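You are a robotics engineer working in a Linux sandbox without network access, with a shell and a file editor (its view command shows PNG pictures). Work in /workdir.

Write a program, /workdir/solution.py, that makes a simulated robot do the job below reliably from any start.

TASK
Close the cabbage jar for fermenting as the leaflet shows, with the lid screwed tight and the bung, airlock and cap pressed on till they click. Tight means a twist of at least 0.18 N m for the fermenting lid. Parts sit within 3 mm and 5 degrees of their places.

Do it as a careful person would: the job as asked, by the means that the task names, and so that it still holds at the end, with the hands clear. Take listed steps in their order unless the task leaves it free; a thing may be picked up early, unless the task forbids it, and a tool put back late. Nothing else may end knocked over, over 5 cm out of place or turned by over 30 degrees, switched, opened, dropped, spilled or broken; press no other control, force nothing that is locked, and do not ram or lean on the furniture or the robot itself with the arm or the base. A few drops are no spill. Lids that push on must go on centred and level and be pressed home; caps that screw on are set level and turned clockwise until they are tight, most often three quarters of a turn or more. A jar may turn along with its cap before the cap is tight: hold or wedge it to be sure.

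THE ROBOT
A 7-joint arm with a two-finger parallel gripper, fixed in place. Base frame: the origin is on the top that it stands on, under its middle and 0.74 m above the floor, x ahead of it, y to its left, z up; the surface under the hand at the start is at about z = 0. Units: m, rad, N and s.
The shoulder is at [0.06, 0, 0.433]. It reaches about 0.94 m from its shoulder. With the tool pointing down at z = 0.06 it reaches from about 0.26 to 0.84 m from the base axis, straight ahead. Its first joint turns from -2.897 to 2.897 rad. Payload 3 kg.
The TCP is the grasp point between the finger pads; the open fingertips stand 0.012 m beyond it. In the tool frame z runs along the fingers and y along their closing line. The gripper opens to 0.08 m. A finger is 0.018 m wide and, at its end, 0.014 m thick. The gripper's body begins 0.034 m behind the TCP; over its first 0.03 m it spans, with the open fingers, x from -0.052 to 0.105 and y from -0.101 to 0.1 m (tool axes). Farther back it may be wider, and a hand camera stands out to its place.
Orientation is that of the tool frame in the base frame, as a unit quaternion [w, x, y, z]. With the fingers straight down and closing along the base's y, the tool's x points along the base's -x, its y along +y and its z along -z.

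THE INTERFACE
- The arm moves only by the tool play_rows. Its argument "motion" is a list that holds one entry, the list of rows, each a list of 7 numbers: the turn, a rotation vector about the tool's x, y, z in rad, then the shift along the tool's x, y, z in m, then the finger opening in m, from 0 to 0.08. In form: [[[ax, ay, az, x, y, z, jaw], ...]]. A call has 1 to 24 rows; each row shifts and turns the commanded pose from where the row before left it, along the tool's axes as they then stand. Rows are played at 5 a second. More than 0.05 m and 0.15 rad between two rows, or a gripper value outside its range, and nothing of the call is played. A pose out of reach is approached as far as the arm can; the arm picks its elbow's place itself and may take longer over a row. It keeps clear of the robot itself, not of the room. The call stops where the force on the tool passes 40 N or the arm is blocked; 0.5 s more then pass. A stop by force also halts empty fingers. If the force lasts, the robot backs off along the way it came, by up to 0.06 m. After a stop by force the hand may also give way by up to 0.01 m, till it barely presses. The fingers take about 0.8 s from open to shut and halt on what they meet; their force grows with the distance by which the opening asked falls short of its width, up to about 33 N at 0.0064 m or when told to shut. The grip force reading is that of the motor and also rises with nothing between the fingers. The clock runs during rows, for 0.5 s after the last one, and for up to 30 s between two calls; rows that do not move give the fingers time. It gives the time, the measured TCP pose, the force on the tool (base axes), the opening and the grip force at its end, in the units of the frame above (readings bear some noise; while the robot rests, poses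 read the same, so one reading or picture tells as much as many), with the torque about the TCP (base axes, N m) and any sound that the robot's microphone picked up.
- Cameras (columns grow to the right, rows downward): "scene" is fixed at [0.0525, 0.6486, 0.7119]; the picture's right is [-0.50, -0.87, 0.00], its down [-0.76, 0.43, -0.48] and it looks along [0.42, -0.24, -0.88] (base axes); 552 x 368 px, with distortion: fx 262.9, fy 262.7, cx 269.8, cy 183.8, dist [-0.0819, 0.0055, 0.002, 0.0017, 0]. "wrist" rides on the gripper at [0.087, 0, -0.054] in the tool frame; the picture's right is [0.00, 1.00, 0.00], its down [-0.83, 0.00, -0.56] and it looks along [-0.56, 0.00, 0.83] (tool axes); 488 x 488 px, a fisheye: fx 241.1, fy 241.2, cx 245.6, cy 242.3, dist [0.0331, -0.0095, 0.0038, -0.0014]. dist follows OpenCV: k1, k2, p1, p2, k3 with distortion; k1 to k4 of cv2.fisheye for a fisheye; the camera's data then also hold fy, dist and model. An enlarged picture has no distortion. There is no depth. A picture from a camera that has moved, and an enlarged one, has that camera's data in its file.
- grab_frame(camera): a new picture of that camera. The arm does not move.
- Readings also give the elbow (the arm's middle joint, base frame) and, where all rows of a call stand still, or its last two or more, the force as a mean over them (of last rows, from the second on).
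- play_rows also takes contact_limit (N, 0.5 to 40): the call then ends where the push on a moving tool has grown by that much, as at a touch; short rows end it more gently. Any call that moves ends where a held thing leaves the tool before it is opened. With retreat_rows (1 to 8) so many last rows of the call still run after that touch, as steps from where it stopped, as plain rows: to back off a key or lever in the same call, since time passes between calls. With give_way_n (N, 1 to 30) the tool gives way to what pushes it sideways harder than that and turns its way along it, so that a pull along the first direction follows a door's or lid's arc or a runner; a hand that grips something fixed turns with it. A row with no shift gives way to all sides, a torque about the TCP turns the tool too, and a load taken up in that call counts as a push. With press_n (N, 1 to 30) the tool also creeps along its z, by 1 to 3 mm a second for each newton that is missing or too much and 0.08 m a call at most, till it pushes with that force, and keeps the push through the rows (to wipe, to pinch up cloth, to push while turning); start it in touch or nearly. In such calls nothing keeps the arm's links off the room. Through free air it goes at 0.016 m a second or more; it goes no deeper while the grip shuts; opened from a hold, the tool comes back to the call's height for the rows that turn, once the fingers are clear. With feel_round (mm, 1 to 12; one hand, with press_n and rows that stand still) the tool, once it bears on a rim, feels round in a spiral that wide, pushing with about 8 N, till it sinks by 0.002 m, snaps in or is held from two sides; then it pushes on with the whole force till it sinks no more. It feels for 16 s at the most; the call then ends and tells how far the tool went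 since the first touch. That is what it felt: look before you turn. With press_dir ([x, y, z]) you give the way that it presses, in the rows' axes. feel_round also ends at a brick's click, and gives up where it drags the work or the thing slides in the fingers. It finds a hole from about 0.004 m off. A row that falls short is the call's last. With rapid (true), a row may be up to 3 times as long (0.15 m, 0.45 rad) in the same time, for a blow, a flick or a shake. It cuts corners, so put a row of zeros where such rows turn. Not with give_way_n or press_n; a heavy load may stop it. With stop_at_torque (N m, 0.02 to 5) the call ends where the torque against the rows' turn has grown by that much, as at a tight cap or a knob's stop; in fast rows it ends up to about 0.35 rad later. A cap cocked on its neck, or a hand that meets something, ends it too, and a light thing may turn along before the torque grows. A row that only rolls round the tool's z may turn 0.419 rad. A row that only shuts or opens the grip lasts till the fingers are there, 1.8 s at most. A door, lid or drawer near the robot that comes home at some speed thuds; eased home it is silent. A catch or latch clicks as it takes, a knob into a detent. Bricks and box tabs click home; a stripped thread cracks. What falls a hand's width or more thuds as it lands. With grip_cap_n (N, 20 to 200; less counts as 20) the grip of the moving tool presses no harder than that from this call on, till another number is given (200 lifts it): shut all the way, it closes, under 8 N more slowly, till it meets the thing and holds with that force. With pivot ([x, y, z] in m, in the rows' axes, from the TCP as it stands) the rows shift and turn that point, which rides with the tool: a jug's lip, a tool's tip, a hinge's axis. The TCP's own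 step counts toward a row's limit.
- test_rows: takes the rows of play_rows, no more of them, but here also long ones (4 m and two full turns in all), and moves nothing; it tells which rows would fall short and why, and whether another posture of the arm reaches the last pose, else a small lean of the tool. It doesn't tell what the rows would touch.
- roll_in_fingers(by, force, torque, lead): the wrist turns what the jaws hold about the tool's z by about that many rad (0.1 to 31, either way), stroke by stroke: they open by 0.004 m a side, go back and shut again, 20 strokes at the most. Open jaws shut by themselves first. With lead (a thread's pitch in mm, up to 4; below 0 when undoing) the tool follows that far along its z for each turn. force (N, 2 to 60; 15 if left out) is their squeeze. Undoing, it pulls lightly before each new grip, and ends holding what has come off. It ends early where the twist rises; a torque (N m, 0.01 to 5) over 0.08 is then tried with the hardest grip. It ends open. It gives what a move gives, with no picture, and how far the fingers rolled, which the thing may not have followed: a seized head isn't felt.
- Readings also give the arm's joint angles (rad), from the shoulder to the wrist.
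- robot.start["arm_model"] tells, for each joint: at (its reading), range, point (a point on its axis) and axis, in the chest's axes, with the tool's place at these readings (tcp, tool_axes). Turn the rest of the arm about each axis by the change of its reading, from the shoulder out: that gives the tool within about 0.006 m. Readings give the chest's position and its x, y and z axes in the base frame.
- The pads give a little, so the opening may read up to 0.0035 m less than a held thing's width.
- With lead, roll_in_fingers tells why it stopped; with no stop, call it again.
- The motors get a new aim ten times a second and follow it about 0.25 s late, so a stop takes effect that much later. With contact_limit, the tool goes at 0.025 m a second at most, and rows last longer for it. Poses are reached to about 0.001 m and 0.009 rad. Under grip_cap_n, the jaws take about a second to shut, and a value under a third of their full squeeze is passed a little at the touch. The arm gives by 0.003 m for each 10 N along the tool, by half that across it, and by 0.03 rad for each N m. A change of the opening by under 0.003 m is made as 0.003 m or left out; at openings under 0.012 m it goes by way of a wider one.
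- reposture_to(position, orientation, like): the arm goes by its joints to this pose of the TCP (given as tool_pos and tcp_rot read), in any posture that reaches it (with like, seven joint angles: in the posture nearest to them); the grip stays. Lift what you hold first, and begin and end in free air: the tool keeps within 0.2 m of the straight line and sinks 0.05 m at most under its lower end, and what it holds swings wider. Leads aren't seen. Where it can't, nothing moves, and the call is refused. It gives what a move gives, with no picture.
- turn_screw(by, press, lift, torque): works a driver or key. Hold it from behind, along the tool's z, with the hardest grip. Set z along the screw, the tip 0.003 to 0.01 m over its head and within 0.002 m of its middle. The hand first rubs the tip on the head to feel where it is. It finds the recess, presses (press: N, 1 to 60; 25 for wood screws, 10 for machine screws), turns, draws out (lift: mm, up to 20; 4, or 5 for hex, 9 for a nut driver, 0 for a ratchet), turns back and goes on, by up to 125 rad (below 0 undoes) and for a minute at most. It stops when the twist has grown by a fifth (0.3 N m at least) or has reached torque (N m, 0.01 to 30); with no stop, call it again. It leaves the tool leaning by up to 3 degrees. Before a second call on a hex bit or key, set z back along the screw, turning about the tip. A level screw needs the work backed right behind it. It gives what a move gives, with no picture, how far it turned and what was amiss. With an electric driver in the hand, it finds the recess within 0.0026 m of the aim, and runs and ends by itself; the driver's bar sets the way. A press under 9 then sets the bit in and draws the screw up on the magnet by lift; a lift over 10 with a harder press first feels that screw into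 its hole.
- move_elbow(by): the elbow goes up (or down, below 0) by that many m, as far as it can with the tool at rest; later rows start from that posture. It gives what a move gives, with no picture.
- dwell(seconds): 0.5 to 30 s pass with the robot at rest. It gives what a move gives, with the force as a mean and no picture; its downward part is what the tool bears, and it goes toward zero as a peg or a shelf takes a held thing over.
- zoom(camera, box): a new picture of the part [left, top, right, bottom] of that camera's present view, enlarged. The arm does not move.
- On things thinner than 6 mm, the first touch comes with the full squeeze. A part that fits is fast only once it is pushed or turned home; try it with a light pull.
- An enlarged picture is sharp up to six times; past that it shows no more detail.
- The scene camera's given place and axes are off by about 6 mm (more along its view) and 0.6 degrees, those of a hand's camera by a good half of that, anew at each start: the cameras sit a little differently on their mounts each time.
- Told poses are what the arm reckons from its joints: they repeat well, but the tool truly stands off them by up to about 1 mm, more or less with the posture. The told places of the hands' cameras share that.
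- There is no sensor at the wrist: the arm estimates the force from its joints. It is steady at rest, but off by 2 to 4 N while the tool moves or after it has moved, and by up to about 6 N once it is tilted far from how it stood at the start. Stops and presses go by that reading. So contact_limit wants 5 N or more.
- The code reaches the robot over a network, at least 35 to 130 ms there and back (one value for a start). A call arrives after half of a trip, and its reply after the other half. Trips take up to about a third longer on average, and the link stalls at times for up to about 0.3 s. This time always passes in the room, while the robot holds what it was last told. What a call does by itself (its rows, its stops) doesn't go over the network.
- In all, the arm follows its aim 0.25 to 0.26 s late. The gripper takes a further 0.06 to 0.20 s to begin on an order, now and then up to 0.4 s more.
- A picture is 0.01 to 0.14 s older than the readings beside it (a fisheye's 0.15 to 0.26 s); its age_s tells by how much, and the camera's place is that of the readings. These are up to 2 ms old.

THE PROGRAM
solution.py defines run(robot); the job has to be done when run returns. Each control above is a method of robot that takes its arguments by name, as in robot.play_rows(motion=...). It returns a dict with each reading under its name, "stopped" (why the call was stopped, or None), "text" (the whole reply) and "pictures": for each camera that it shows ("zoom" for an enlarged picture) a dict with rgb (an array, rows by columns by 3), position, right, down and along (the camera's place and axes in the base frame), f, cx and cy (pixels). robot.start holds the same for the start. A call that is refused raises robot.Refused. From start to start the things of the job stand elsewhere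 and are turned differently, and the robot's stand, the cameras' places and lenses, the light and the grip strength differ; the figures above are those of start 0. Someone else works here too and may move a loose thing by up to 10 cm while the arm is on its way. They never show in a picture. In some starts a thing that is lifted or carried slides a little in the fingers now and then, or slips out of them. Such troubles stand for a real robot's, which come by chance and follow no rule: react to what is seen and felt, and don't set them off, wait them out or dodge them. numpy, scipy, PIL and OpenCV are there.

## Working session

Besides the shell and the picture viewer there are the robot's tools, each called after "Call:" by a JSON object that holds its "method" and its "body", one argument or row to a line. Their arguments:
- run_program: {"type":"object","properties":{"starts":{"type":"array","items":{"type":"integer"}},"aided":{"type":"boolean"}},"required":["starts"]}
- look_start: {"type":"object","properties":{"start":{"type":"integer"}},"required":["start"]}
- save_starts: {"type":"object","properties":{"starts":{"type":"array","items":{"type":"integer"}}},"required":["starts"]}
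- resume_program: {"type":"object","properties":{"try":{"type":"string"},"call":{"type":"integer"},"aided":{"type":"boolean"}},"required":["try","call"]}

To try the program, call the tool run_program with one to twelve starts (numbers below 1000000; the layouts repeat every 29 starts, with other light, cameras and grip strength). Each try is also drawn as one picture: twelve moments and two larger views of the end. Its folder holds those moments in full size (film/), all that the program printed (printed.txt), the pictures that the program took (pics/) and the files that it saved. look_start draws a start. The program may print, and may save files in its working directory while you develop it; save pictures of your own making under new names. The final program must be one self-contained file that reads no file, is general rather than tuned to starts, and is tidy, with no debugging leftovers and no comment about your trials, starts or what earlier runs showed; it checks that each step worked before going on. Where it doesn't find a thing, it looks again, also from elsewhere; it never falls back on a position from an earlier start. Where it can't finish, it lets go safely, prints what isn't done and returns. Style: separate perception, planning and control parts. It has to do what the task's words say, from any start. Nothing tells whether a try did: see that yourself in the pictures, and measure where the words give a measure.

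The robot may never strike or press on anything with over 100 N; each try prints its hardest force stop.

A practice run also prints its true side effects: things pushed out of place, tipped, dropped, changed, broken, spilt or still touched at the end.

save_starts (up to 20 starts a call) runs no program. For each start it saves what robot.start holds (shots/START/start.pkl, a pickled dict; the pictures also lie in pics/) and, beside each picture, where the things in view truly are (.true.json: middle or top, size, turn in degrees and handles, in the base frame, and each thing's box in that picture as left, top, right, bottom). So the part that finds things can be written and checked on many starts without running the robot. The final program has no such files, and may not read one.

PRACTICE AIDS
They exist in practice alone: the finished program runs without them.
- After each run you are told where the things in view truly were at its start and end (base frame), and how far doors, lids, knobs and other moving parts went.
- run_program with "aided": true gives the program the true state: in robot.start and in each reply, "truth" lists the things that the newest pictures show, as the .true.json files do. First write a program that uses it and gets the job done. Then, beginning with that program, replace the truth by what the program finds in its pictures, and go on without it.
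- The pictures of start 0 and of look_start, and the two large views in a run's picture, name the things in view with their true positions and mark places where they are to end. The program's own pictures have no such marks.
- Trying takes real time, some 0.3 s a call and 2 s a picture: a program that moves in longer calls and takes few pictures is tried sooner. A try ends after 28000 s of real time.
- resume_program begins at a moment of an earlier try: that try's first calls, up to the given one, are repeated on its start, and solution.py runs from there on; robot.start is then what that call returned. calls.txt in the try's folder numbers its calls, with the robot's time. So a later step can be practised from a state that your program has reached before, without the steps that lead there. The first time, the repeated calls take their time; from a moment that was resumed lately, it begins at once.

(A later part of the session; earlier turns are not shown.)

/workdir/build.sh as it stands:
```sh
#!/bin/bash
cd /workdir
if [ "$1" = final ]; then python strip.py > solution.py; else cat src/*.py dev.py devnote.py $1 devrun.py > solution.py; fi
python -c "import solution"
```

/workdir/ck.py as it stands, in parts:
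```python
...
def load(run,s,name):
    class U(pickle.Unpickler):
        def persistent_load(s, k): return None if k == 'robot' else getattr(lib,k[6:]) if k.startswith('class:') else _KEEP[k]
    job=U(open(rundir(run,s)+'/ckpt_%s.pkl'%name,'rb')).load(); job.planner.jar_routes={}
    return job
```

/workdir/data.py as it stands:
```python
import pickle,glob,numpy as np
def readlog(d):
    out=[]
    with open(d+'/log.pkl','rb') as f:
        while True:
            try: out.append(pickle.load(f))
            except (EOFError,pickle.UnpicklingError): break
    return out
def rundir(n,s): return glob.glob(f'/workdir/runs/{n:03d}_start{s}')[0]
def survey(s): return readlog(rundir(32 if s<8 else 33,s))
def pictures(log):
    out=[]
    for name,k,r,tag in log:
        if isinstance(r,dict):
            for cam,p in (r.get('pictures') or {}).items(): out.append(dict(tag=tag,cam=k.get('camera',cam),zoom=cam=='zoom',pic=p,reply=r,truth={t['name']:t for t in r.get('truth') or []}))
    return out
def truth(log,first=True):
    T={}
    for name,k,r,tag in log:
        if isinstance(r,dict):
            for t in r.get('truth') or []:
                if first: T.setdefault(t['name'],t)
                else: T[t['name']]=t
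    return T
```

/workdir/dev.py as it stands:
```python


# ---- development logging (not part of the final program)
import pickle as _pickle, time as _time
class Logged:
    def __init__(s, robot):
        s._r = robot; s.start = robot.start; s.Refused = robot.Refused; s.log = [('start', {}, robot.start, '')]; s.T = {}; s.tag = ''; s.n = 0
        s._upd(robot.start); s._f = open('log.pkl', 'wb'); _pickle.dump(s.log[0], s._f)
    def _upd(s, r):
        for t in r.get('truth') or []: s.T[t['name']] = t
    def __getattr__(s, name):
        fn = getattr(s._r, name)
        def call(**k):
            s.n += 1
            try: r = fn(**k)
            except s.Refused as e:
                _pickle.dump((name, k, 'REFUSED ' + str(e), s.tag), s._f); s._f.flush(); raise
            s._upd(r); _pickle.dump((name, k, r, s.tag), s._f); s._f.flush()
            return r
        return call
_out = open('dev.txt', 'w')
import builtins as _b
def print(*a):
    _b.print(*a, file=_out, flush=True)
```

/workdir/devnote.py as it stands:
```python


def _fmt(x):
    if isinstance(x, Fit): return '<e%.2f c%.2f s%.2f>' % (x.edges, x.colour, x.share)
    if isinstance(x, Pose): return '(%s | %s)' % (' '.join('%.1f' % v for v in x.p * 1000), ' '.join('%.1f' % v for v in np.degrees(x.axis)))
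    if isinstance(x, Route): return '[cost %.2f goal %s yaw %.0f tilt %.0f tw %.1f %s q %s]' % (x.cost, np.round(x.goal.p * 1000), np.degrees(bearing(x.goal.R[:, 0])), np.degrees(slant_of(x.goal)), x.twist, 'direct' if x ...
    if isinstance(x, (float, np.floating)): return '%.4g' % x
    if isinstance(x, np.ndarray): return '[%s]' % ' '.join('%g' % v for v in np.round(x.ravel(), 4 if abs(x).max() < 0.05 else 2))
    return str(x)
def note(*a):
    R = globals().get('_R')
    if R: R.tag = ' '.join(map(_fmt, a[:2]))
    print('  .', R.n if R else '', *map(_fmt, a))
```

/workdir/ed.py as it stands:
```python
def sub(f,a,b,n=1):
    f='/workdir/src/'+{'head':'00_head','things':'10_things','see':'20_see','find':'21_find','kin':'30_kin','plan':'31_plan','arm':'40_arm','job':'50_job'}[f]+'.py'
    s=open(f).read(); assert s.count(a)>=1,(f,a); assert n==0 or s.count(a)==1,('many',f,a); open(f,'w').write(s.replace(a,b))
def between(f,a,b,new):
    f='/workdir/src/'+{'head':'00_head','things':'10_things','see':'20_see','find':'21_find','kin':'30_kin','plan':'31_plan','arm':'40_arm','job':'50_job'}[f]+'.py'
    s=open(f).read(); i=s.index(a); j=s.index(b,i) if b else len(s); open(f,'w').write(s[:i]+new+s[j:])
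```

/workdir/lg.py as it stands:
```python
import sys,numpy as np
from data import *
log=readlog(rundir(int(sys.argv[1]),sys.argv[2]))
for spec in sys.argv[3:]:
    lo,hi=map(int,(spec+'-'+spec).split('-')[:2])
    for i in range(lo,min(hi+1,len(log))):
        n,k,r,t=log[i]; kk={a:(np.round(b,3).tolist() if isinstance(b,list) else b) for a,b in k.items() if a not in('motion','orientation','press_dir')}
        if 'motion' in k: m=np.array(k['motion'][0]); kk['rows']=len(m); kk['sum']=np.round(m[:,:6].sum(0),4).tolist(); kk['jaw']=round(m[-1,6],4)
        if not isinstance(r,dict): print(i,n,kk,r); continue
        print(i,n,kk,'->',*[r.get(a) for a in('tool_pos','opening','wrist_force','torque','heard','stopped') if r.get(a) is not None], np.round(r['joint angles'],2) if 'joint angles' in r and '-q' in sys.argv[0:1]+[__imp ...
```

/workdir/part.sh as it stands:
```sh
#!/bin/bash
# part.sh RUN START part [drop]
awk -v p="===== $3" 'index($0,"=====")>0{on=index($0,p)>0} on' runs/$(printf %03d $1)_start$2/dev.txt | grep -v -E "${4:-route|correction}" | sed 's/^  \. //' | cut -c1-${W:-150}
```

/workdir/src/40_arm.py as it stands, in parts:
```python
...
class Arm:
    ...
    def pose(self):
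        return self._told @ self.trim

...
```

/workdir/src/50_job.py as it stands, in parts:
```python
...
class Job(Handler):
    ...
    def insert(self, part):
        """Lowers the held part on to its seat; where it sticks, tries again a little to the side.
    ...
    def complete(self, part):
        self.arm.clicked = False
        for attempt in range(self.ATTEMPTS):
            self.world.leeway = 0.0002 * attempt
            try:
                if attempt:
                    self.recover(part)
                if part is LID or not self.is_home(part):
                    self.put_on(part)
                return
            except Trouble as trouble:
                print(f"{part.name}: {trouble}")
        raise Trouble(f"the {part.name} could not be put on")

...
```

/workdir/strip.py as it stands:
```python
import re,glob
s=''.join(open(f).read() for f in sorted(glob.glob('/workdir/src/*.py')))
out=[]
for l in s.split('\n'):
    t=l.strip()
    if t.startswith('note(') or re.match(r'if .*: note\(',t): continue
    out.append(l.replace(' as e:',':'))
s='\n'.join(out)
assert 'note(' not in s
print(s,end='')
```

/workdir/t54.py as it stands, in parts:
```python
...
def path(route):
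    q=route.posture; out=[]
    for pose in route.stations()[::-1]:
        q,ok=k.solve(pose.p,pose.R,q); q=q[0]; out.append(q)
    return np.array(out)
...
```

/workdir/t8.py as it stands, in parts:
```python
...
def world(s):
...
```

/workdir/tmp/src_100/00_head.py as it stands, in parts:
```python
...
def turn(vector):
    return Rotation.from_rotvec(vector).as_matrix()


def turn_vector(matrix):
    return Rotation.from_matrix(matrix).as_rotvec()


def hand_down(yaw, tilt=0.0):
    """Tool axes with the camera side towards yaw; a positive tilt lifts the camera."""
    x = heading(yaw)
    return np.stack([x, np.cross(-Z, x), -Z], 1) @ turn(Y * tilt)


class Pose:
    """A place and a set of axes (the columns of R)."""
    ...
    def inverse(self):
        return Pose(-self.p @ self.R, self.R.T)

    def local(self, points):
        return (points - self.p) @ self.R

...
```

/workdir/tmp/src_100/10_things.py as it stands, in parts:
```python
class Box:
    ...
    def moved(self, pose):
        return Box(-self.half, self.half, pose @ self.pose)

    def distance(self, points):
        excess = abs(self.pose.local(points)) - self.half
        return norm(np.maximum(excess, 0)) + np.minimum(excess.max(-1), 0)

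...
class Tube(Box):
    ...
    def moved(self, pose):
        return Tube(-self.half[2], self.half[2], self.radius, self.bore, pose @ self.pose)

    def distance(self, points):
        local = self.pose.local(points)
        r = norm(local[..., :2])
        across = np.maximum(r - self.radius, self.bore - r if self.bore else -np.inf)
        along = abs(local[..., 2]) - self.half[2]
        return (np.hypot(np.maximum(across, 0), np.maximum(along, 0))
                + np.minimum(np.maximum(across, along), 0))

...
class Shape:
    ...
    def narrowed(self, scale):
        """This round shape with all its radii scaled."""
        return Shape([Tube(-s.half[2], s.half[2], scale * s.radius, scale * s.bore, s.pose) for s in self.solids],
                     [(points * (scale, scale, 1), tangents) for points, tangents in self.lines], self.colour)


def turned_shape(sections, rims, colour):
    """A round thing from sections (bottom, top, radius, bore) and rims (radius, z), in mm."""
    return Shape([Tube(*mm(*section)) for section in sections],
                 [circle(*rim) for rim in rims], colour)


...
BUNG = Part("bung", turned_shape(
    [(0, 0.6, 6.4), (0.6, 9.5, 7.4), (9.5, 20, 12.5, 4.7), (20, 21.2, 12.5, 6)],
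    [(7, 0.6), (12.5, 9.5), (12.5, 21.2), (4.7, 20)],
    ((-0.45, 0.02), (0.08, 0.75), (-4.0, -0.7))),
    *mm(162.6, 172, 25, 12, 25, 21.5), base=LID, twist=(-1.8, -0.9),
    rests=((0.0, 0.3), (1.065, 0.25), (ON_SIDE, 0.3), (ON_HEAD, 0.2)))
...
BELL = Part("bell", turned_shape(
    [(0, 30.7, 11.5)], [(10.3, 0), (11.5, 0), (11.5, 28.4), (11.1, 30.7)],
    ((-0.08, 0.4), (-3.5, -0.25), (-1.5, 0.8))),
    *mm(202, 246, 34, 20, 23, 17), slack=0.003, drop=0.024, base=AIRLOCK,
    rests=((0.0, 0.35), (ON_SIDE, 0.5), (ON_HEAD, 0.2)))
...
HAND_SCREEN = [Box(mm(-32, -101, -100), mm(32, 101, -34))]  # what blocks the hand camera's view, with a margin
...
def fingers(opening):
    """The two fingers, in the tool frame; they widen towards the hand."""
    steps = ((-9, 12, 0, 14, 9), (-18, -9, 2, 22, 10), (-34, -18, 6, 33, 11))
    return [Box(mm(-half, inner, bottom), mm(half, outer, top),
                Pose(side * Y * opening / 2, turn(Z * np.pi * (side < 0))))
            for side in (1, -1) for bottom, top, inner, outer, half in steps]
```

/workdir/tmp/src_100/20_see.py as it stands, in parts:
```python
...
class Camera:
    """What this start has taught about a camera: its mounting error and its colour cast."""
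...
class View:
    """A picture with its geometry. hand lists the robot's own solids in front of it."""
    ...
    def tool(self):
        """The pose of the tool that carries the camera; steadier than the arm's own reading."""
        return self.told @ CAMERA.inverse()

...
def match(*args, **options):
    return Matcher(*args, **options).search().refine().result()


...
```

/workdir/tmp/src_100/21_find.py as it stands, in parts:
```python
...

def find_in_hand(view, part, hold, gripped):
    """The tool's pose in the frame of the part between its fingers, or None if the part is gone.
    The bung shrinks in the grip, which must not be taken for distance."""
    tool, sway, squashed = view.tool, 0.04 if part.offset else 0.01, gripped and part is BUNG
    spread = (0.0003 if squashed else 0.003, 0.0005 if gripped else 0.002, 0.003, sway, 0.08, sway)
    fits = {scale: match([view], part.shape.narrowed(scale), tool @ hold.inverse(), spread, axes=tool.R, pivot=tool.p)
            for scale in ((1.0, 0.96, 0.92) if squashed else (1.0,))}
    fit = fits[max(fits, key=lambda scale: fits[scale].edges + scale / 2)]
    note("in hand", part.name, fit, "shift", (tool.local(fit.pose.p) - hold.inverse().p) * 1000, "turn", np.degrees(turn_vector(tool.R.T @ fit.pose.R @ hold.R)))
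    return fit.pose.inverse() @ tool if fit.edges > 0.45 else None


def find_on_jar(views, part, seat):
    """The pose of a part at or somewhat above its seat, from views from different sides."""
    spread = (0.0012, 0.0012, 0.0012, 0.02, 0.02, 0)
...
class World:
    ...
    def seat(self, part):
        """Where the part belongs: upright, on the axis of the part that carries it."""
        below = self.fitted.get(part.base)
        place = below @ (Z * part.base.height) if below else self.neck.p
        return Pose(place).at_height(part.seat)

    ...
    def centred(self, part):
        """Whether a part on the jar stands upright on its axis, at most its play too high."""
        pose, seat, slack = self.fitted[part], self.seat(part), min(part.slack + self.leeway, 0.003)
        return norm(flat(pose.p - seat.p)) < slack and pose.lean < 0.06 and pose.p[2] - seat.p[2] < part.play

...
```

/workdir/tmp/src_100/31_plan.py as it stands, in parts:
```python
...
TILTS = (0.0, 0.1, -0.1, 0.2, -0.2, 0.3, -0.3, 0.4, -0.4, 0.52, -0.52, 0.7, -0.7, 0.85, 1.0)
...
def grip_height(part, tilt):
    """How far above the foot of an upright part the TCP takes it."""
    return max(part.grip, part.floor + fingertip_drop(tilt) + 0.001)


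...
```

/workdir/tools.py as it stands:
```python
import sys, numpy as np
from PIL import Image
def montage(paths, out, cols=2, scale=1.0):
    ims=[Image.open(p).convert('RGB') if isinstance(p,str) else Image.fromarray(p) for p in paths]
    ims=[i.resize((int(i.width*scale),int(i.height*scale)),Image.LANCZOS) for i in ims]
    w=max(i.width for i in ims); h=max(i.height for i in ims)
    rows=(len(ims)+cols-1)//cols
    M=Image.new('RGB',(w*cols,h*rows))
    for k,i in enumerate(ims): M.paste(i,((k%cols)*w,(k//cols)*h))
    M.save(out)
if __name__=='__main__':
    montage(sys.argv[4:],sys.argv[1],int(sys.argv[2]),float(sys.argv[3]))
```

```bash
cd /workdir; cat > t92.py <<'EOF'
from dv import *
import pickle
data=pickle.load(open('tmp/bells.pkl','rb'))
def shape(rims): return turned_shape([(0,30.7,11.5)],rims,BELL.shape.colour)
VAR={'now':BELL.shape,'g27.9':shape([(10.3,0),(11.5,0),(11.5,27.9),(11.1,30.7)]),'none':shape([(10.3,0),(11.5,0),(11.1,30.7)])}
res={}
for D in data:
    cam=Camera(); cam.error=D['err']; cam.wood_seen=[D['wood']]
    t=Pose(D['tool'][0],Rotation.from_quat(np.roll(D['tool'][1],-1)).as_matrix())
    V=View(D['pic'],cam,[s.moved(t) for s in HAND_SCREEN+fingers(D['opening'])])
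    (n0,last,shift,tn),off=D['got']
    tilt=min(TILTS,key=lambda x:abs(np.degrees(x)-last[4]))
    hold=Pose((0,0,grip_height(BELL,tilt)),hand_down(0,tilt)); tool=V.tool; guess=tool@hold.inverse()
    up=-hold.R[2]*-1
    def centre(shift,tn):  # middle of the bell relative to the expected, in the bell's frame
        return hold.R@np.array(shift)+np.cross(hold.R@np.radians(tn),Z*15)
    used=centre(shift,tn)
    yaw=np.radians(last[3]); loc=turn(Z*yaw).T@off
    line='%s t%3.0f off %4.1f %4.1f used %4.1f %4.1f'%(D['d'][5:].ljust(13),last[4],loc[0],loc[1],used[0],tn[1])
    for name,sh in VAR.items():
        for sp in (0.015,0.08):
            f=match([V],sh,guess,(0.003,0.0005,0.003,0.01,sp,0.01),axes=tool.R,pivot=tool.p)
            s_,t_=(tool.local(f.pose.p)-hold.inverse().p)*1000,np.degrees(turn_vector(tool.R.T@f.pose.R@hold.R))
            c=centre(s_,t_)
            res.setdefault((name,sp),[]).append((f.edges,t_[1],c[0],c[0]-used[0],loc[0]))
            line+=' | %.2f %4.1f %4.1f'%(f.edges,c[0],t_[1])
    print(line)
for k,v in res.items():
    v=np.array(v); print(k,'edges %.2f turn %.2f+-%.2f resid %.2f (was %.2f)'%(v[:,0].mean(),v[:,1].mean(),v[:,1].std(),np.sqrt(((v[:,4]-v[:,3])**2).mean()),np.sqrt((v[:,4]**2).mean())))
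EOF
python t92.py
```

```text
072_start61   t  0 off -1.0  0.3 used  0.2 -0.7 | 0.90 -0.1  0.8 | 0.92  0.3 -0.7 | 0.90 -0.1  0.5 | 0.90 -0.1  0.6 | 0.94 -0.2  1.3 | 0.94 -0.3  1.5
072_start63   t  0 off -0.3  1.1 used -0.3 -0.5 | 0.91 -0.5  1.0 | 0.92 -0.5  1.1 | 0.88 -0.5  0.7 | 0.89 -0.5  0.8 | 0.96 -0.6  1.3 | 0.90 -0.5  0.9
072_start64   t  6 off -0.1  0.7 used  0.0 -0.4 | 0.92 -0.4  0.9 | 0.81 -0.0 -0.3 | 0.89 -0.3  0.7 | 0.89 -0.3  0.8 | 0.94 -0.5  1.4 | 0.86  0.2 -1.0
072_start65   t  0 off -0.3  1.2 used  0.4  0.7 | 0.97  0.4  0.6 | 0.81  0.7 -1.0 | 0.93  0.5  0.4 | 0.96  0.4  0.6 | 0.96  0.4  0.9 | 1.00  1.8 -5.5
072_start66   t  0 off  0.0  0.2 used -0.2 -0.9 | 0.97 -0.6  0.6 | 0.82 -0.2 -1.0 | 0.90 -0.6  0.5 | 0.90 -0.6  0.5 | 0.96 -0.6  0.7 | 0.86  1.4 -6.3
072_start67   t-23 off  1.1  0.8 used  1.7  0.7 | 0.85  1.3 -1.2 | 0.92  1.6  0.7 | 0.93  1.6  0.3 | 0.93  1.6  0.4 | 0.63 -0.8 -1.5 | 0.92  1.6  0.7
072_start68   t 11 off  0.3  0.4 used -0.1 -0.3 | 0.85 -0.5  0.9 | 0.80  0.0 -0.5 | 0.87 -0.3  0.5 | 0.88 -0.3  0.5 | 0.88 -0.6  1.0 | 0.86  1.3 -3.6
072_start69   t  0 off  1.9  0.4 used -1.5  0.9 | 0.92 -1.5  0.8 | 0.92 -1.5  0.8 | 0.90 -1.4  0.5 | 0.90 -1.7  1.9 | 0.93 -1.4  0.6 | 0.93 -1.4  0.6
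074_start70   t-17 off  0.8  0.1 used  0.3 -0.4 | 0.90  0.3 -0.4 | 0.90  0.3 -0.4 | 0.91  0.4 -0.2 | 0.91  0.3 -0.3 | 0.93  0.4  0.4 | 0.90  0.7 -8.1
074_start71   t  0 off  0.5 -0.1 used -0.5  1.0 | 0.88 -0.1 -0.6 | 0.97 -0.5  1.0 | 0.91 -0.4  0.7 | 0.90 -0.4  0.7 | 0.88 -0.1 -0.7 | 0.99  1.0 -5.0
074_start72   t  0 off -0.9 -0.1 used -0.0 -0.9 | 0.93 -0.4  0.6 | 0.84 -0.1 -0.8 | 0.93 -0.3  0.5 | 0.93 -0.4  0.5 | 0.90 -0.1 -0.6 | 1.00  1.3 -5.2
074_start87   t  0 off -0.5  0.5 used -0.1 -1.1 | 0.88 -0.5  0.5 | 0.85 -0.1 -1.1 | 0.88 -0.5  0.3 | 0.84 -0.4  0.3 | 0.91 -0.5  0.6 | 0.93  1.1 -5.3
074_start88   t  0 off -0.1  1.0 used -0.9  0.8 | 0.96 -0.9  0.7 | 0.97 -1.0  0.8 | 0.93 -0.9  0.7 | 0.96 -1.1  1.5 | 0.96 -1.0  1.0 | 0.89  0.6 -5.4
074_start89   t 17 off -1.4 -0.0 used  0.0 -0.3 | 0.86 -0.1  0.6 | 0.83 -0.2  0.8 | 0.87 -0.1  0.4 | 0.87 -0.1  0.7 | 0.90 -0.2  1.0 | 0.90  1.2 -3.1
076_start19   t  6 off -1.3 -0.0 used  0.7 -0.9 | 0.87  0.3  0.4 | 0.86  0.3  0.4 | 0.88  0.0  1.5 | 0.88  0.0  1.6 | 0.89  0.5 -0.0 | 0.89  0.0  1.6
079_start45   t  0 off  0.3  0.2 used  0.1  0.9 | 0.97  0.1  0.9 | 0.97  0.1  0.9 | 0.94  0.1  0.7 | 0.94  0.1  0.7 | 0.86  0.4 -0.6 | 0.81  0.2 -4.7
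079_start48   t-23 off -2.6  0.3 used -0.7  9.1 | 0.86  0.3 -1.0 | 0.72 -0.7  9.1 | 0.91  0.6  0.4 | 0.78 -1.2  9.5 | 0.87  0.5 -0.1 | 0.87  0.4  1.5
081_start20   t-17 off  1.8 -1.2 used -0.3  0.1 | 0.96 -0.2  0.1 | 0.96 -0.2  0.1 | 0.90 -0.2  0.0 | 0.94 -0.2  1.3 | 0.96 -0.2  0.2 | 0.98 -0.2  0.3
085_start22   t-17 off  0.5 -0.1 used  0.4 -1.3 | 0.87  0.4 -1.2 | 0.87  0.4 -1.2 | 0.85  0.4  0.2 | 0.85  0.4  0.2 | 0.87  0.4  0.1 | 0.95  0.7 -6.5
085_start23   t -6 off  0.1  0.4 used  0.7  0.6 | 0.91  0.7  0.5 | 0.92  0.7  0.6 | 0.92  0.7  0.4 | 0.91  0.7  0.5 | 0.92  0.7  0.6 | 0.94  1.8 -7.0
087_start57   t  0 off -0.1 -0.2 used  0.3 -1.0 | 0.89  0.2 -0.8 | 0.89  0.2 -0.9 | 0.87 -0.1  0.4 | 0.93 -0.3  1.5 | 0.91  0.2 -0.7 | 0.93  1.5 -5.2
087_start74   t  0 off -0.8  0.2 used -0.0  0.6 | 0.93  0.0  0.5 | 0.94  0.0  0.6 | 0.93  0.1  0.3 | 0.93  0.0  0.6 | 0.94 -0.0  0.9 | 0.93  1.3 -5.4
087_start78   t-17 off  0.4  0.1 used  1.0 -0.3 | 0.95  1.0 -0.2 | 0.95  1.0 -0.3 | 0.92  1.0 -0.3 | 0.91  1.0 -0.3 | 0.94  1.0 -0.1 | 0.97  1.0 -0.1
088_start116  t  0 off  0.3 -0.4 used  0.2 -0.8 | 0.85 -0.1  0.5 | 0.85  0.2 -0.9 | 0.85 -0.1  0.3 | 0.83 -0.1  0.4 | 0.92 -0.2  1.3 | 0.94  1.4 -5.3
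088_start117  t  0 off -0.5 -0.4 used  0.2  0.6 | 0.96  0.2  0.5 | 0.96  0.2  0.5 | 0.96  0.0  1.3 | 0.96  0.0  1.4 | 0.95  0.1  1.2 | 0.95  1.5 -5.0
088_start118  t 17 off -1.2  0.7 used  0.7 -0.2 | 0.83  0.6 -0.0 | 0.93  0.1  1.3 | 0.86  0.3  0.7 | 0.87  0.3  0.8 | 0.92  0.1  1.4 | 0.88  1.8 -3.0
088_start120  t  0 off  0.4  0.8 used -0.4 -0.7 | 0.79 -0.7  0.7 | 0.81 -0.4 -0.7 | 0.80 -0.7  0.4 | 0.93 -0.9  1.8 | 0.80 -0.6  0.3 | 0.85 -0.2 -1.5
095_start121  t  0 off  0.4  0.0 used  0.7  0.9 | 0.89  0.8  0.8 | 0.87  0.8  0.9 | 0.93  0.7  1.1 | 0.93  0.7  1.1 | 0.93  0.7  1.0 | 0.93  0.7  1.1
095_start122  t  6 off  1.2  0.3 used -0.6  1.1 | 0.93 -0.6  1.2 | 0.94 -0.6  1.2 | 0.93 -0.9  1.9 | 0.91 -0.9  2.0 | 0.94 -0.8  1.6 | 0.94 -0.8  1.8
095_start123  t  0 off  0.4  0.8 used -1.2  1.1 | 0.91 -1.2  1.0 | 0.86 -0.9 -0.5 | 0.86 -1.1  0.7 | 0.86 -1.1  0.7 | 0.90 -1.2  1.2 | 0.92 -1.2  1.5
095_start124  t  0 off  0.1 -0.2 used -0.9  0.8 | 0.86 -0.6 -0.7 | 0.86 -0.6 -0.7 | 0.86 -0.9  0.6 | 0.87 -0.9  0.7 | 0.97 -1.0  1.5 | 0.95  0.6 -5.1
095_start125  t-23 off  0.9  0.3 used  1.1  1.3 | 0.83  1.4 -0.2 | 0.89  1.5  0.5 | 0.83  1.5 -0.1 | 0.93  1.6  0.3 | 0.92  1.5  0.6 | 0.92  1.5  0.7
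096_start126  t 11 off  0.2  0.5 used -0.9  0.8 | 0.94 -0.8  0.8 | 0.86 -0.4 -0.6 | 0.93 -0.8  0.6 | 0.92 -0.9  0.9 | 0.92 -1.0  1.1 | 0.84  1.0 -4.0
096_start127  t  0 off -0.1  0.1 used -0.2  0.9 | 0.94 -0.1  0.7 | 0.93 -0.2  0.9 | 0.86 -0.0  0.3 | 0.96 -0.3  1.4 | 0.96 -0.2  1.1 | 0.89  1.2 -5.5
096_start128  t-11 off  1.0 -0.2 used  0.2 -1.5 | 0.97  0.1  0.3 | 0.81  0.2 -1.5 | 0.99  0.1  1.1 | 0.99  0.1  1.2 | 0.98  0.1  0.8 | 0.99  0.9 -7.6
096_start129  t  0 off  0.7  0.1 used  0.3  0.9 | 0.85  0.6 -0.8 | 0.94  0.3  0.7 | 0.93  0.2  1.4 | 0.86  0.4  0.5 | 0.94  0.3  1.0 | 0.94  0.3  1.1
096_start130  t  0 off -0.0  0.3 used  0.5 -0.3 | 0.94  0.2  1.2 | 0.84  0.5 -0.3 | 0.84  0.3  0.9 | 0.84  0.2  1.0 | 0.80  0.1 -2.9 | 0.90  1.7 -5.5
097_start131  t  0 off -0.1 -0.0 used  0.5 -0.5 | 0.86  0.5 -0.5 | 0.99  0.1  1.2 | 0.91  0.2  0.8 | 0.96  0.1  1.4 | 1.00  0.0  1.5 | 1.00  0.0  1.7
097_start132  t  0 off  1.7  0.3 used -0.4  0.9 | 0.90 -0.3  0.8 | 0.89 -0.3  0.8 | 0.85 -0.3  0.6 | 0.85 -0.3  0.6 | 0.92 -0.0 -0.9 | 0.91 -0.3  0.9
097_start133  t-23 off  1.0 -0.4 used -0.1  0.7 | 0.90 -0.4 -1.6 | 0.94 -0.1  0.7 | 0.93 -0.2 -0.0 | 0.99 -0.1  0.6 | 0.98 -0.1  0.8 | 0.98 -0.1  0.9
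097_start134  t  0 off -0.6 -0.8 used  0.3  0.2 | 0.88  0.3  0.1 | 0.88  0.3  0.1 | 0.83  0.4 -0.1 | 0.82  0.4 -0.1 | 0.86  0.3 -0.0 | 0.84  1.7 -5.6
097_start135  t-23 off -0.7 -0.8 used -0.3 -1.5 | 0.94 -0.1  0.1 | 0.94 -0.1  0.1 | 0.94 -0.1 -0.1 | 0.94 -0.1 -0.2 | 0.97 -0.1  0.2 | 0.97 -0.1  0.3
098_start136  t-17 off -0.4  0.3 used  1.5  0.1 | 0.96  1.4  0.2 | 0.96  1.4  0.2 | 0.92  1.4  0.1 | 0.92  1.4  0.1 | 0.95  1.5  0.3 | 0.95  1.4  0.3
098_start137  t  0 off -0.3  0.3 used  0.1 -1.7 | 0.88 -0.3 -0.2 | 0.89  0.0 -1.6 | 0.86 -0.3 -0.4 | 0.86 -0.2 -0.4 | 0.87 -0.3 -0.2 | 0.90  0.0 -1.6
098_start138  t-17 off  1.6 -0.5 used  1.0  0.1 | 0.95  0.9  0.1 | 0.95  0.9  0.2 | 0.90  1.0 -0.1 | 0.91  1.0 -0.1 | 0.94  0.9  0.3 | 0.94  0.9  0.3
098_start139  t  6 off -0.3  0.7 used -0.6  0.9 | 0.86 -0.6  0.7 | 0.71 -0.2 -0.6 | 0.85 -0.8  1.6 | 0.79 -0.5  0.5 | 0.86 -0.6  0.7 | 0.89  1.2 -4.4
098_start140  t  0 off  0.0  0.7 used  0.2  0.7 | 0.91  0.5 -1.1 | 0.89  0.6 -1.2 | 0.86  0.3 -0.1 | 0.86  0.3 -0.1 | 0.94  0.5 -0.7 | 0.91  0.5 -0.9
099_start141  t  0 off -0.7 -0.6 used -0.2 -0.1 | 0.96 -0.4  1.1 | 0.86 -0.2 -0.3 | 0.93 -0.4  0.9 | 0.94 -0.4  1.0 | 0.93 -0.4  1.1 | 0.96  1.2 -5.8
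099_start142  t 17 off -0.5 -0.1 used -0.1  1.3 | 0.83  0.5 -0.2 | 0.88 -0.0  1.3 | 0.82  0.2  0.7 | 0.84  0.2  0.8 | 0.86  0.6 -0.4 | 0.91  1.7 -3.3
099_start143  t 17 off  0.2 -0.5 used -0.4  0.8 | 0.89 -0.3  0.7 | 0.89 -0.3  0.7 | 0.89 -0.5  1.0 | 0.89 -0.5  1.1 | 0.90 -0.3  0.7 | 0.90  1.3 -3.2
099_start144  t  0 off -0.5  0.3 used -0.3  0.6 | 0.96 -0.2  0.4 | 0.96 -0.3  0.4 | 0.90 -0.2  0.1 | 0.88 -0.2  0.2 | 0.94 -0.2  0.3 | 0.94 -0.2  0.4
099_start165  t-17 off -0.5 -0.5 used -0.7  0.1 | 0.88 -0.7  0.1 | 0.92 -0.7  0.2 | 0.96 -0.8  1.0 | 0.84 -0.7 -0.1 | 0.94 -0.7  0.9 | 0.94 -0.7  0.9
100_start1003 t-23 off  0.7  0.5 used  0.9  0.6 | 0.90  0.9  0.5 | 0.90  0.9  0.6 | 0.87  0.7  0.1 | 0.87  0.7  0.1 | 0.99  0.9  0.8 | 0.99  0.9  0.9
100_start1016 t  0 off -0.1  0.2 used  0.2 -0.9 | 0.85 -0.1  0.7 | 0.84  0.2 -0.9 | 0.81 -0.0  0.3 | 0.81 -0.0  0.3 | 0.88  0.3 -1.2 | 0.86  0.3 -1.4
100_start1021 t  6 off  1.1 -1.1 used  0.4  0.9 | 0.96  0.4  0.9 | 0.96  0.4  0.9 | 0.91  0.1  1.7 | 0.92  0.5  0.6 | 0.96  0.5  0.7 | 0.97  0.4  0.8
100_start1034 t -6 off -0.1  0.1 used  0.5 -0.9 | 0.97  0.5  0.7 | 0.87  0.6 -0.9 | 0.91  0.5  0.5 | 0.93  0.5  0.6 | 0.96  0.4  0.9 | 0.96  0.4  1.0
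100_start1047 t  0 off  0.3  0.1 used  0.1  0.5 | 0.88  0.1  0.5 | 0.88  0.1  0.5 | 0.81  0.2 -0.1 | 0.80  0.5 -1.3 | 0.93  0.5 -1.4 | 0.93  0.5 -1.6
101_start1034 t-23 off -3.1  0.8 used -1.4  7.8 | 0.94  0.6  0.0 | 0.79 -0.0  1.3 | 0.93  0.5 -0.2 | 0.83 -1.3  9.0 | 0.54 -5.4 -0.8 | 0.75 -1.3  8.2
('now', 0.015) edges 0.90 turn 0.26+-0.67 resid 1.12 (was 0.92)
('now', 0.08) edges 0.89 turn 0.23+-1.42 resid 1.00 (was 0.92)
('g27.9', 0.015) edges 0.89 turn 0.51+-0.51 resid 1.12 (was 0.92)
('g27.9', 0.08) edges 0.89 turn 0.93+-1.69 resid 0.90 (was 0.92)
('none', 0.015) edges 0.91 turn 0.39+-0.89 resid 1.00 (was 0.92)
('none', 0.08) edges 0.92 turn -2.03+-3.29 resid 1.41 (was 0.92)
```

```bash
cd /workdir; cat > /tmp/e.py <<'EOF'
import sys; sys.path.insert(0,'/workdir')
from ed import *
between('find','def find_in_hand(','    note("in hand"','''def find_in_hand(view, part, hold, gripped):
    """The tool's pose in the frame of the part between its fingers, or None if the part is gone.

    The part is taken to have swung in the fingers only if that fits clearly better.
    The bung shrinks in the grip, which must not be taken for distance.
    """
    tool, sway, squashed = view.tool, 0.04 if part.offset else 0.01, gripped and part is BUNG
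    shifts, rated = (0.0003 if squashed else 0.003, 0.0005 if gripped else 0.002, 0.003), []
    for scale, swing in itertools.product((1.0, 0.96, 0.92) if squashed else (1.0,), (0.015, 0.08)):
        fit = match([view], part.shape.narrowed(scale), tool @ hold.inverse(), (*shifts, sway, swing, sway),
                    axes=tool.R, pivot=tool.p)
        rated.append((fit.edges + (scale - swing) / 2, fit))
    _, fit = max(rated, key=lambda entry: entry[0])
''')
sub('find','''        pose, seat, slack = self.fitted[part], self.seat(part), min(part.slack + self.leeway, 0.003)
''','''        pose, seat, slack = self.fitted[part], self.seat(part), part.slack + self.leeway
''')
sub('job','self.world.leeway = 0.0002 * attempt','self.world.leeway = min(0.0002 * attempt, 0.001)')
sub('things','slack=0.003, drop=0.024','slack=0.0035, drop=0.024')
EOF
python /tmp/e.py; sed -n '/^def find_in_hand/,/^def find_on_jar/p' src/21_find.py; cat ed.py
```

```text
def find_in_hand(view, part, hold, gripped):
    """The tool's pose in the frame of the part between its fingers, or None if the part is gone.

    The part is taken to have swung in the fingers only if that fits clearly better.
    The bung shrinks in the grip, which must not be taken for distance.
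    """
    tool, sway, squashed = view.tool, 0.04 if part.offset else 0.01, gripped and part is BUNG
    shifts, rated = (0.0003 if squashed else 0.003, 0.0005 if gripped else 0.002, 0.003), []
    for scale, swing in itertools.product((1.0, 0.96, 0.92) if squashed else (1.0,), (0.015, 0.08)):
        fit = match([view], part.shape.narrowed(scale), tool @ hold.inverse(), (*shifts, sway, swing, sway),
                    axes=tool.R, pivot=tool.p)
        rated.append((fit.edges + (scale - swing) / 2, fit))
    _, fit = max(rated, key=lambda entry: entry[0])
    note("in hand", part.name, fit, "shift", (tool.local(fit.pose.p) - hold.inverse().p) * 1000, "turn", np.degrees(turn_vector(tool.R.T @ fit.pose.R @ hold.R)))
    return fit.pose.inverse() @ tool if fit.edges > 0.45 else None


def find_on_jar(views, part, seat):
def sub(f,a,b,n=1):
    f='/workdir/src/'+{'head':'00_head','things':'10_things','see':'20_see','find':'21_find','kin':'30_kin','plan':'31_plan','arm':'40_arm','job':'50_job'}[f]+'.py'
    s=open(f).read(); assert s.count(a)>=1,(f,a); assert n==0 or s.count(a)==1,('many',f,a); open(f,'w').write(s.replace(a,b))
def between(f,a,b,new):
    f='/workdir/src/'+{'head':'00_head','things':'10_things','see':'20_see','find':'21_find','kin':'30_kin','plan':'31_plan','arm':'40_arm','job':'50_job'}[f]+'.py'
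    s=open(f).read(); i=s.index(a); j=s.index(b,i) if b else len(s); open(f,'w').write(s[:i]+new+s[j:])
```

```bash
cd /workdir; python - <<'EOF'
from ed import *
sub('find','''np.degrees(turn_vector(tool.R.T @ fit.pose.R @ hold.R)))''','''np.degrees(turn_vector(tool.R.T @ fit.pose.R @ hold.R)), *["%.2f/%.1f" % (f.edges, np.degrees(turn_vector(tool.R.T @ f.pose.R @ hold.R))[1]) for _, f in rated])''')
EOF
W=170 ./part.sh 100 1016 "rim seal" zzz | head -40
```

```text
109 ===== rim seal
109 route [cost 1.50 goal [529. 627.  17.] yaw -60 tilt -6 tw 0.0 direct q [ 0.9  0.7  0.1  1.3  0.1  1.1 -1.2]] (-1, -1)
118 close look rim seal <e0.97 c0.98 s1.00> 0.0<e0.97 c0.98 s1.00> 3.1<e0.59 c0.93 s1.00>
118 groove -0.003662 0.7129
118 correction 0.003137 0 0.05
rim seal: the arm cannot reach down to the rim seal
124 route [cost 1.79 goal [562. 611.  18.] yaw 180 tilt -11 tw 0.0 direct q [ 1.   0.7 -0.1  1.3 -0.1  1.   1. ]] (-1, -1)
132 close look rim seal <e0.97 c0.98 s1.00> 0.0<e0.97 c0.98 s1.00> 3.1<e0.59 c0.94 s1.00>
132 groove -0.003112 0.6652
132 correction 0.0001602 0 0.05
136 gripped rim seal 0.0087 28.9 [0.0002 0 -0.0005]
137 route [cost 0.43 goal [415. 249. 158.] yaw 30 tilt -11 tw 0.0 direct q [ 0.6 -0.1  0.   2.4  0.   1.1 -3.1]] (-3, -4)
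145 in hand rim seal <e0.91 c0.98 s0.77> shift [-1.87 -0.49 -0] turn [0.08 0.14 0.61]
149 at mouth [-0.33 0.27 10.88] 0.001005
150 lowered [-0.23 0.17 0.48] [-0.1, -1.6, 4.5] False
151 route [cost 0.42 goal [434. 216. 343.] yaw -90 tilt 0 tw 0.0 direct q [ 0.5 -0.2 -0.   2.6  0.   0.8 -1. ]] (-1, -1)
156 route [cost 0.92 goal [434. 216. 343.] yaw 90 tilt 0 tw 0.0 direct q [-0.2 -0.3  0.8  2.6  0.3  0.8  1.9]] (-1, -1)
159 on jar rim seal <e0.94 c0.99 s1.00> (0.1 0.0 -0.0 | -0.0 0.2 57.3)
```

```bash
cd /workdir; Q=-q python lg.py 100 1016 116-124 | cut -c1-260; python - <<'EOF'
from data import *
log=readlog(rundir(100,1016))
for n in range(116,124):
    name,k,r,tag=log[n]
    print(n,name,len(k.get('motion',[[]])[0]),{a:b for a,b in k.items() if a!='motion'}, r['text'][:330].replace('\n',' | ') if isinstance(r,dict) else r)
EOF
```

```text
116 play_rows {'rows': 4, 'sum': [0.0018, -0.001, 0.0011, 0.0032, -0.0047, 0.0409], 'jaw': np.float64(0.025)} -> [0.532, 0.6219, 0.0712] 0.0245 [-0.5, -0.6, 1.5] [-0.01, -0.09, 0.2] [ 0.85  1.31  0.11  0.9  -0.01  0.89 -1.21] 
117 dwell {'seconds': 0.5} -> [0.532, 0.622, 0.0714] 0.0245 [-0.5, -0.7, 1.4] [-0.01, -0.09, 0.19] [ 0.85  1.31  0.11  0.91 -0.01  0.89 -1.21] 
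118 zoom {'camera': 'wrist', 'box': [95, 163, 265, 333]} ->  
119 play_rows {'rows': 2, 'sum': [-0.0043, 0.0029, -0.0073, -0.0032, -0.0018, 0.0223], 'jaw': np.float64(0.025)} -> [0.5307, 0.6275, 0.0496] 0.0245 [-0.6, -1.2, 1.2] [0.14, -0.05, 0.1] [ 0.86  1.42  0.11  0.74 -0.01  0.94 -1.21] 
120 play_rows {'contact_limit': 9, 'rows': 3, 'sum': [0.0031, -0.001, 0.0013, -0.0, -0.0003, 0.0248], 'jaw': np.float64(0.025)} -> [0.5297, 0.63, 0.0247] 0.0245 [-1.7, -0.6, 0.8] [0.13, -0.09, 0.27] [ 0.88  1.61  0.11  0.47 -0.01  1.03 -1.22] 
121 play_rows {'contact_limit': 9, 'rows': 1, 'sum': [-0.0048, 0.0012, 0.0016, 0.0002, 0.0002, 0.008], 'jaw': np.float64(0.025)} -> [0.5295, 0.63, 0.0247] 0.0245 [-1.9, -0.5, 0.8] [0.13, -0.1, 0.3] [ 0.88  1.61  0.11  0.47 -0.01  1.03 -1.22] 
122 play_rows {'rows': 1, 'sum': [0.0, 0.0, 0.0, 0.0, 0.0, 0.0], 'jaw': np.float64(0.025)} -> [0.5295, 0.6299, 0.0246] 0.0245 [-2.2, -0.4, 0.8] [0.1, -0.12, 0.28] [ 0.88  1.61  0.11  0.47 -0.01  1.03 -1.22] 
123 play_rows {'rows': 4, 'sum': [0.0, 0.0, 0.0, -0.0001, -0.0001, -0.0471], 'jaw': np.float64(0.025)} -> [0.5313, 0.6248, 0.0705] 0.0245 [-0.3, -0.1, 0.3] [-0.02, 0.01, -0.12] [ 0.87  1.33  0.08  0.87  0.02  0.91 -1.23] 
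124 play_rows {'rows': 10, 'sum': [0.0, 0.0, 0.0, -0.0156, 0.0289, -0.2721], 'jaw': np.float64(0.025)} -> [0.5117, 0.5999, 0.3426] 0.0245 [-0.4, -1.6, -1.0] [0.25, 0.08, -0.01] [ 0.82  0.72  0.13  1.26  0.01  1.13 -1.19] 
116 play_rows 4 {} time: 213.5 | tool_pos: [0.532, 0.6219, 0.0712] | tcp_rot: [-0.027, 0.864, -0.502, -0.044] | wrist_force: [-0.5, -0.6, 1.5] | torque: [-0.01, -0.09, 0.2] | opening: 0.0245 | grasp_force: 0.0 | joint angles: [0.846, 1.307, 0.106, 0.904, -0.009, 0.892, -1.211] | elbow: [0.2701, 0.2501, 0.436] | joints allow a turn about the tool's z of: [3.491, -2.
117 dwell 0 {'seconds': 0.5} time: 214.7 | tool_pos: [0.532, 0.622, 0.0714] | tcp_rot: [-0.027, 0.864, -0.502, -0.044] | wrist_force: [-0.5, -0.7, 1.4] | mean force: [-0.56, -0.69, 1.39] | torque: [-0.01, -0.09, 0.19] | opening: 0.0245 | grasp_force: 0.1 | joint angles: [0.846, 1.307, 0.106, 0.906, -0.009, 0.89, -1.211] | elbow: [0.2701, 0.2501, 0.436] | chest position: [0.000
118 zoom 0 {'camera': 'wrist', 'box': [95, 163, 265, 333]} 2.41 times; it has an f, cx and cy of its own
119 play_rows 2 {} time: 217.5 | tool_pos: [0.5307, 0.6275, 0.0496] | tcp_rot: [-0.023, 0.866, -0.498, -0.044] | wrist_force: [-0.6, -1.2, 1.2] | torque: [0.14, -0.05, 0.1] | opening: 0.0245 | grasp_force: 0.0 | joint angles: [0.862, 1.422, 0.106, 0.744, -0.014, 0.944, -1.213] | elbow: [0.2651, 0.2521, 0.3989] | joints allow a turn about the tool's z of: [3.491, -2
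120 play_rows 3 {'contact_limit': 9} time: 219.1 | tool_pos: [0.5297, 0.63, 0.0247] | tcp_rot: [-0.027, 0.866, -0.498, -0.043] | wrist_force: [-1.7, -0.6, 0.8] | torque: [0.13, -0.09, 0.27] | opening: 0.0245 | grasp_force: 0.0 | joint angles: [0.88, 1.606, 0.106, 0.469, -0.014, 1.03, -1.215] | elbow: [0.253, 0.2471, 0.3398] | joints allow a turn about the tool's z of: [3.316, -2.443
121 play_rows 1 {'contact_limit': 9} time: 219.9 | tool_pos: [0.5295, 0.63, 0.0247] | tcp_rot: [-0.026, 0.866, -0.498, -0.044] | wrist_force: [-1.9, -0.5, 0.8] | torque: [0.13, -0.1, 0.3] | opening: 0.0245 | grasp_force: 0.0 | joint angles: [0.88, 1.606, 0.106, 0.471, -0.014, 1.03, -1.215] | elbow: [0.253, 0.2471, 0.3398] | out of reach, approached as far as the arm can: row 1 (row 
122 play_rows 1 {} time: 220.8 | tool_pos: [0.5295, 0.6299, 0.0246] | tcp_rot: [-0.026, 0.866, -0.498, -0.044] | wrist_force: [-2.2, -0.4, 0.8] | mean force: [-2.05, -0.62, 0.77] | torque: [0.1, -0.12, 0.28] | opening: 0.0245 | grasp_force: 0.0 | joint angles: [0.88, 1.606, 0.106, 0.471, -0.014, 1.03, -1.215] | elbow: [0.253, 0.2471, 0.3398] | joints allow a turn abo
123 play_rows 4 {} time: 222.2 | tool_pos: [0.5313, 0.6248, 0.0705] | tcp_rot: [-0.026, 0.865, -0.499, -0.043] | wrist_force: [-0.3, -0.1, 0.3] | torque: [-0.02, 0.01, -0.12] | opening: 0.0245 | grasp_force: 0.2 | joint angles: [0.867, 1.326, 0.079, 0.869, 0.023, 0.911, -1.225] | elbow: [0.2661, 0.2529, 0.4299] | joints allow a turn about the tool's z of: [3.491, -
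```

```bash
cd /workdir; ./build.sh
```

```text
(no output)
```

Call:
{"method": "run_program", "body": {
  "starts": [193,194,196,200,193193]
}}

```text
start 193: the program ran to its end; ended at 730 s after 428 calls; force stops 1, the hardest at 172 N; side effects: none; picture: runs/102_start193/film.png
truly, at the start (base frame, m): follower disc middle [0.252, 0.162, 0.025], turned -16.0 degrees; stoneware weight middle [0.306, 0.336, 0.02], turned 130.0 degrees; rim seal middle [0.358, 0.111, 0.006], turned -36.0 degrees; airlock bell middle [0.43, -0.055, 0.016], turned -44.0 degrees; fermenting lid middle [0.56, 0.218, 0.021], turned -171.0 degrees; rubber bung middle [0.202, -0.117, 0.011], turned 105.0 degrees; airlock middle [-0.001, -0.393, 0.017], turned 117.0 degrees; airlock cap middle [0.298, -0.163, 0.008], turned -101.0 degrees; leaflet middle [0.589, -0.217, 0.133], turned -141.0 degrees; cabbage jar middle [0.329, -0.032, 0.079], turned -135.0 degrees
truly, at the end (base frame, m): follower disc middle [0.325, -0.035, 0.119], turned -47.0 degrees; stoneware weight middle [0.325, -0.037, 0.119], turned 111.0 degrees; airlock bell middle [0.329, -0.032, 0.218], turned 1.0 degrees; fermenting lid middle [0.328, -0.032, 0.151], turned 2.0 degrees; rubber bung middle [0.328, -0.032, 0.173], turned 176.0 degrees; airlock middle [0.329, -0.032, 0.207], turned -14.0 degrees; airlock cap middle [0.329, -0.032, 0.243], turned 49.0 degrees; cabbage jar middle [0.328, -0.032, 0.079], turned -135.0 degrees; leaflet middle [0.589, -0.217, 0.133], turned -141.0 degrees
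bung: the hand touched something as it turned
The jar is closed.

start 194: the program ran to its end; ended at 898 s after 518 calls; force stops 0; side effects: none; picture: runs/102_start194/film.png
truly, at the start (base frame, m): follower disc middle [0.654, 0.151, 0.025], turned -137.0 degrees; stoneware weight middle [0.221, 0.058, 0.02], turned 19.0 degrees; rim seal middle [0.433, -0.024, 0.006], turned -118.0 degrees; airlock bell middle [0.216, -0.186, 0.016], turned -117.0 degrees; fermenting lid middle [0.415, 0.154, 0.021], turned 142.0 degrees; rubber bung middle [0.194, -0.132, 0.011], turned -143.0 degrees; airlock middle [0.254, -0.223, 0.017], turned -131.0 degrees; airlock cap middle [-0.055, -0.216, 0.008], turned -129.0 degrees; leaflet middle [0.556, -0.196, 0.133], turned -146.0 degrees; cabbage jar middle [0.293, -0.067, 0.079], turned -135.0 degrees
truly, at the end (base frame, m): follower disc middle [0.296, -0.065, 0.119], turned 8.0 degrees; airlock bell middle [0.294, -0.066, 0.217], turned -28.0 degrees; fermenting lid middle [0.293, -0.067, 0.151], turned -51.0 degrees; rubber bung middle [0.294, -0.067, 0.173], turned -55.0 degrees; airlock middle [0.294, -0.067, 0.206], turned -28.0 degrees; airlock cap middle [0.294, -0.067, 0.243], turned -10.0 degrees; cabbage jar middle [0.293, -0.067, 0.079], turned -140.0 degrees; leaflet middle [0.556, -0.196, 0.133], turned -146.0 degrees
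weight: the weight does not sit right on the jar
The jar is closed.

start 196: the program ran to its end; ended at 941 s after 586 calls; force stops 0; side effects: none; picture: runs/102_start196/film.png
truly, at the start (base frame, m): follower disc middle [0.087, -0.155, 0.025], turned -173.0 degrees; stoneware weight middle [0.241, 0.044, 0.02], turned 54.0 degrees; rim seal middle [0.155, 0.301, 0.006], turned 8.0 degrees; airlock bell middle [0.247, -0.294, 0.016], turned 101.0 degrees; fermenting lid middle [0.343, 0.16, 0.021], turned -10.0 degrees; rubber bung middle [0.316, -0.372, 0.011], turned 96.0 degrees; airlock middle [0.119, -0.467, 0.017], turned 97.0 degrees; airlock cap middle [0.357, -0.257, 0.008], turned 163.0 degrees; cabbage jar middle [0.255, -0.14, 0.079], turned -90.0 degrees; drying block middle [0.24, -0.47, 0.011], turned -90.0 degrees; leaflet middle [0.559, -0.046, 0.133], turned -101.0 degrees
truly, at the end (base frame, m): airlock bell middle [0.255, -0.138, 0.217], turned 130.0 degrees; fermenting lid middle [0.255, -0.14, 0.151], turned 113.0 degrees; rubber bung middle [0.255, -0.14, 0.173], turned 22.0 degrees; airlock middle [0.255, -0.14, 0.206], turned -44.0 degrees; airlock cap middle [0.254, -0.14, 0.243], turned -123.0 degrees; cabbage jar middle [0.255, -0.14, 0.079], turned -95.0 degrees; leaflet middle [0.559, -0.046, 0.133], turned -101.0 degrees; drying block middle [0.24, -0.47, 0.011], turned -90.0 degrees
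bung: the bung does not show between the fingers
bung: the bung does not show between the fingers
bung: the bung does not show between the fingers
The jar is closed.

start 200: the program ran to its end; ended at 708 s after 405 calls; force stops 0; side effects: none; picture: runs/102_start200/film.png
truly, at the start (base frame, m): follower disc middle [0.302, 0.171, 0.025], turned 171.0 degrees; stoneware weight middle [0.438, 0.129, 0.02], turned 131.0 degrees; rim seal middle [0.641, 0.379, 0.006], turned 123.0 degrees; airlock bell middle [0.258, 0.109, 0.016], turned -134.0 degrees; fermenting lid middle [0.578, 0.185, 0.021], turned -133.0 degrees; rubber bung middle [0.325, -0.081, 0.011], turned -137.0 degrees; airlock middle [0.05, -0.228, 0.017], turned -131.0 degrees; airlock cap middle [0.09, -0.327, 0.008], turned 91.0 degrees; cabbage jar middle [0.364, 0.004, 0.079], turned -135.0 degrees; leaflet middle [0.553, -0.192, 0.133], turned -131.0 degrees
truly, at the end (base frame, m): follower disc middle [0.364, 0.004, 0.119], turned 32.0 degrees; stoneware weight middle [0.364, 0.004, 0.119], turned 96.0 degrees; airlock bell middle [0.366, 0.004, 0.218], turned -107.0 degrees; fermenting lid middle [0.364, 0.004, 0.151], turned 38.0 degrees; rubber bung middle [0.364, 0.004, 0.173], turned -58.0 degrees; airlock middle [0.365, 0.004, 0.207], turned -149.0 degrees; airlock cap middle [0.365, 0.004, 0.243], turned -179.0 degrees; cabbage jar middle [0.364, 0.004, 0.079], turned -140.0 degrees; leaflet middle [0.553, -0.192, 0.133], turned -131.0 degrees; drying block middle [0.135, -0.131, 0.011], turned -144.0 degrees
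The jar is closed.

start 193193: the program ran to its end; ended at 688 s after 425 calls; force stops 0; side effects: none; picture: runs/102_start193193/film.png
truly, at the start (base frame, m): follower disc middle [0.407, 0.272, 0.025], turned -162.0 degrees; stoneware weight middle [0.469, 0.353, 0.02], turned 56.0 degrees; rim seal middle [0.677, 0.405, 0.006], turned 173.0 degrees; airlock bell middle [0.312, -0.145, 0.016], turned -132.0 degrees; fermenting lid middle [0.57, 0.196, 0.021], turned -12.0 degrees; rubber bung middle [0.106, -0.226, 0.011], turned 146.0 degrees; airlock middle [0.288, -0.229, 0.017], turned -49.0 degrees; airlock cap middle [0.272, -0.057, 0.008], turned 171.0 degrees; leaflet middle [0.651, -0.085, 0.133], turned -128.0 degrees; cabbage jar middle [0.435, 0.074, 0.079], turned -135.0 degrees; drying block middle [0.191, -0.148, 0.011], turned -135.0 degrees; kraut spoon middle [0.417, -0.474, 0.008], turned -123.0 degrees
truly, at the end (base frame, m): stoneware weight middle [0.435, 0.074, 0.119], turned -38.0 degrees; airlock bell middle [0.434, 0.074, 0.217], turned -116.0 degrees; fermenting lid middle [0.435, 0.074, 0.151], turned 170.0 degrees; rubber bung middle [0.435, 0.074, 0.173], turned 175.0 degrees; airlock middle [0.435, 0.074, 0.206], turned -90.0 degrees; airlock cap middle [0.435, 0.074, 0.243], turned 142.0 degrees; cabbage jar middle [0.435, 0.074, 0.079], turned -140.0 degrees; leaflet middle [0.651, -0.085, 0.133], turned -128.0 degrees
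airlock: it slipped out of the fingers
The jar is closed.
```

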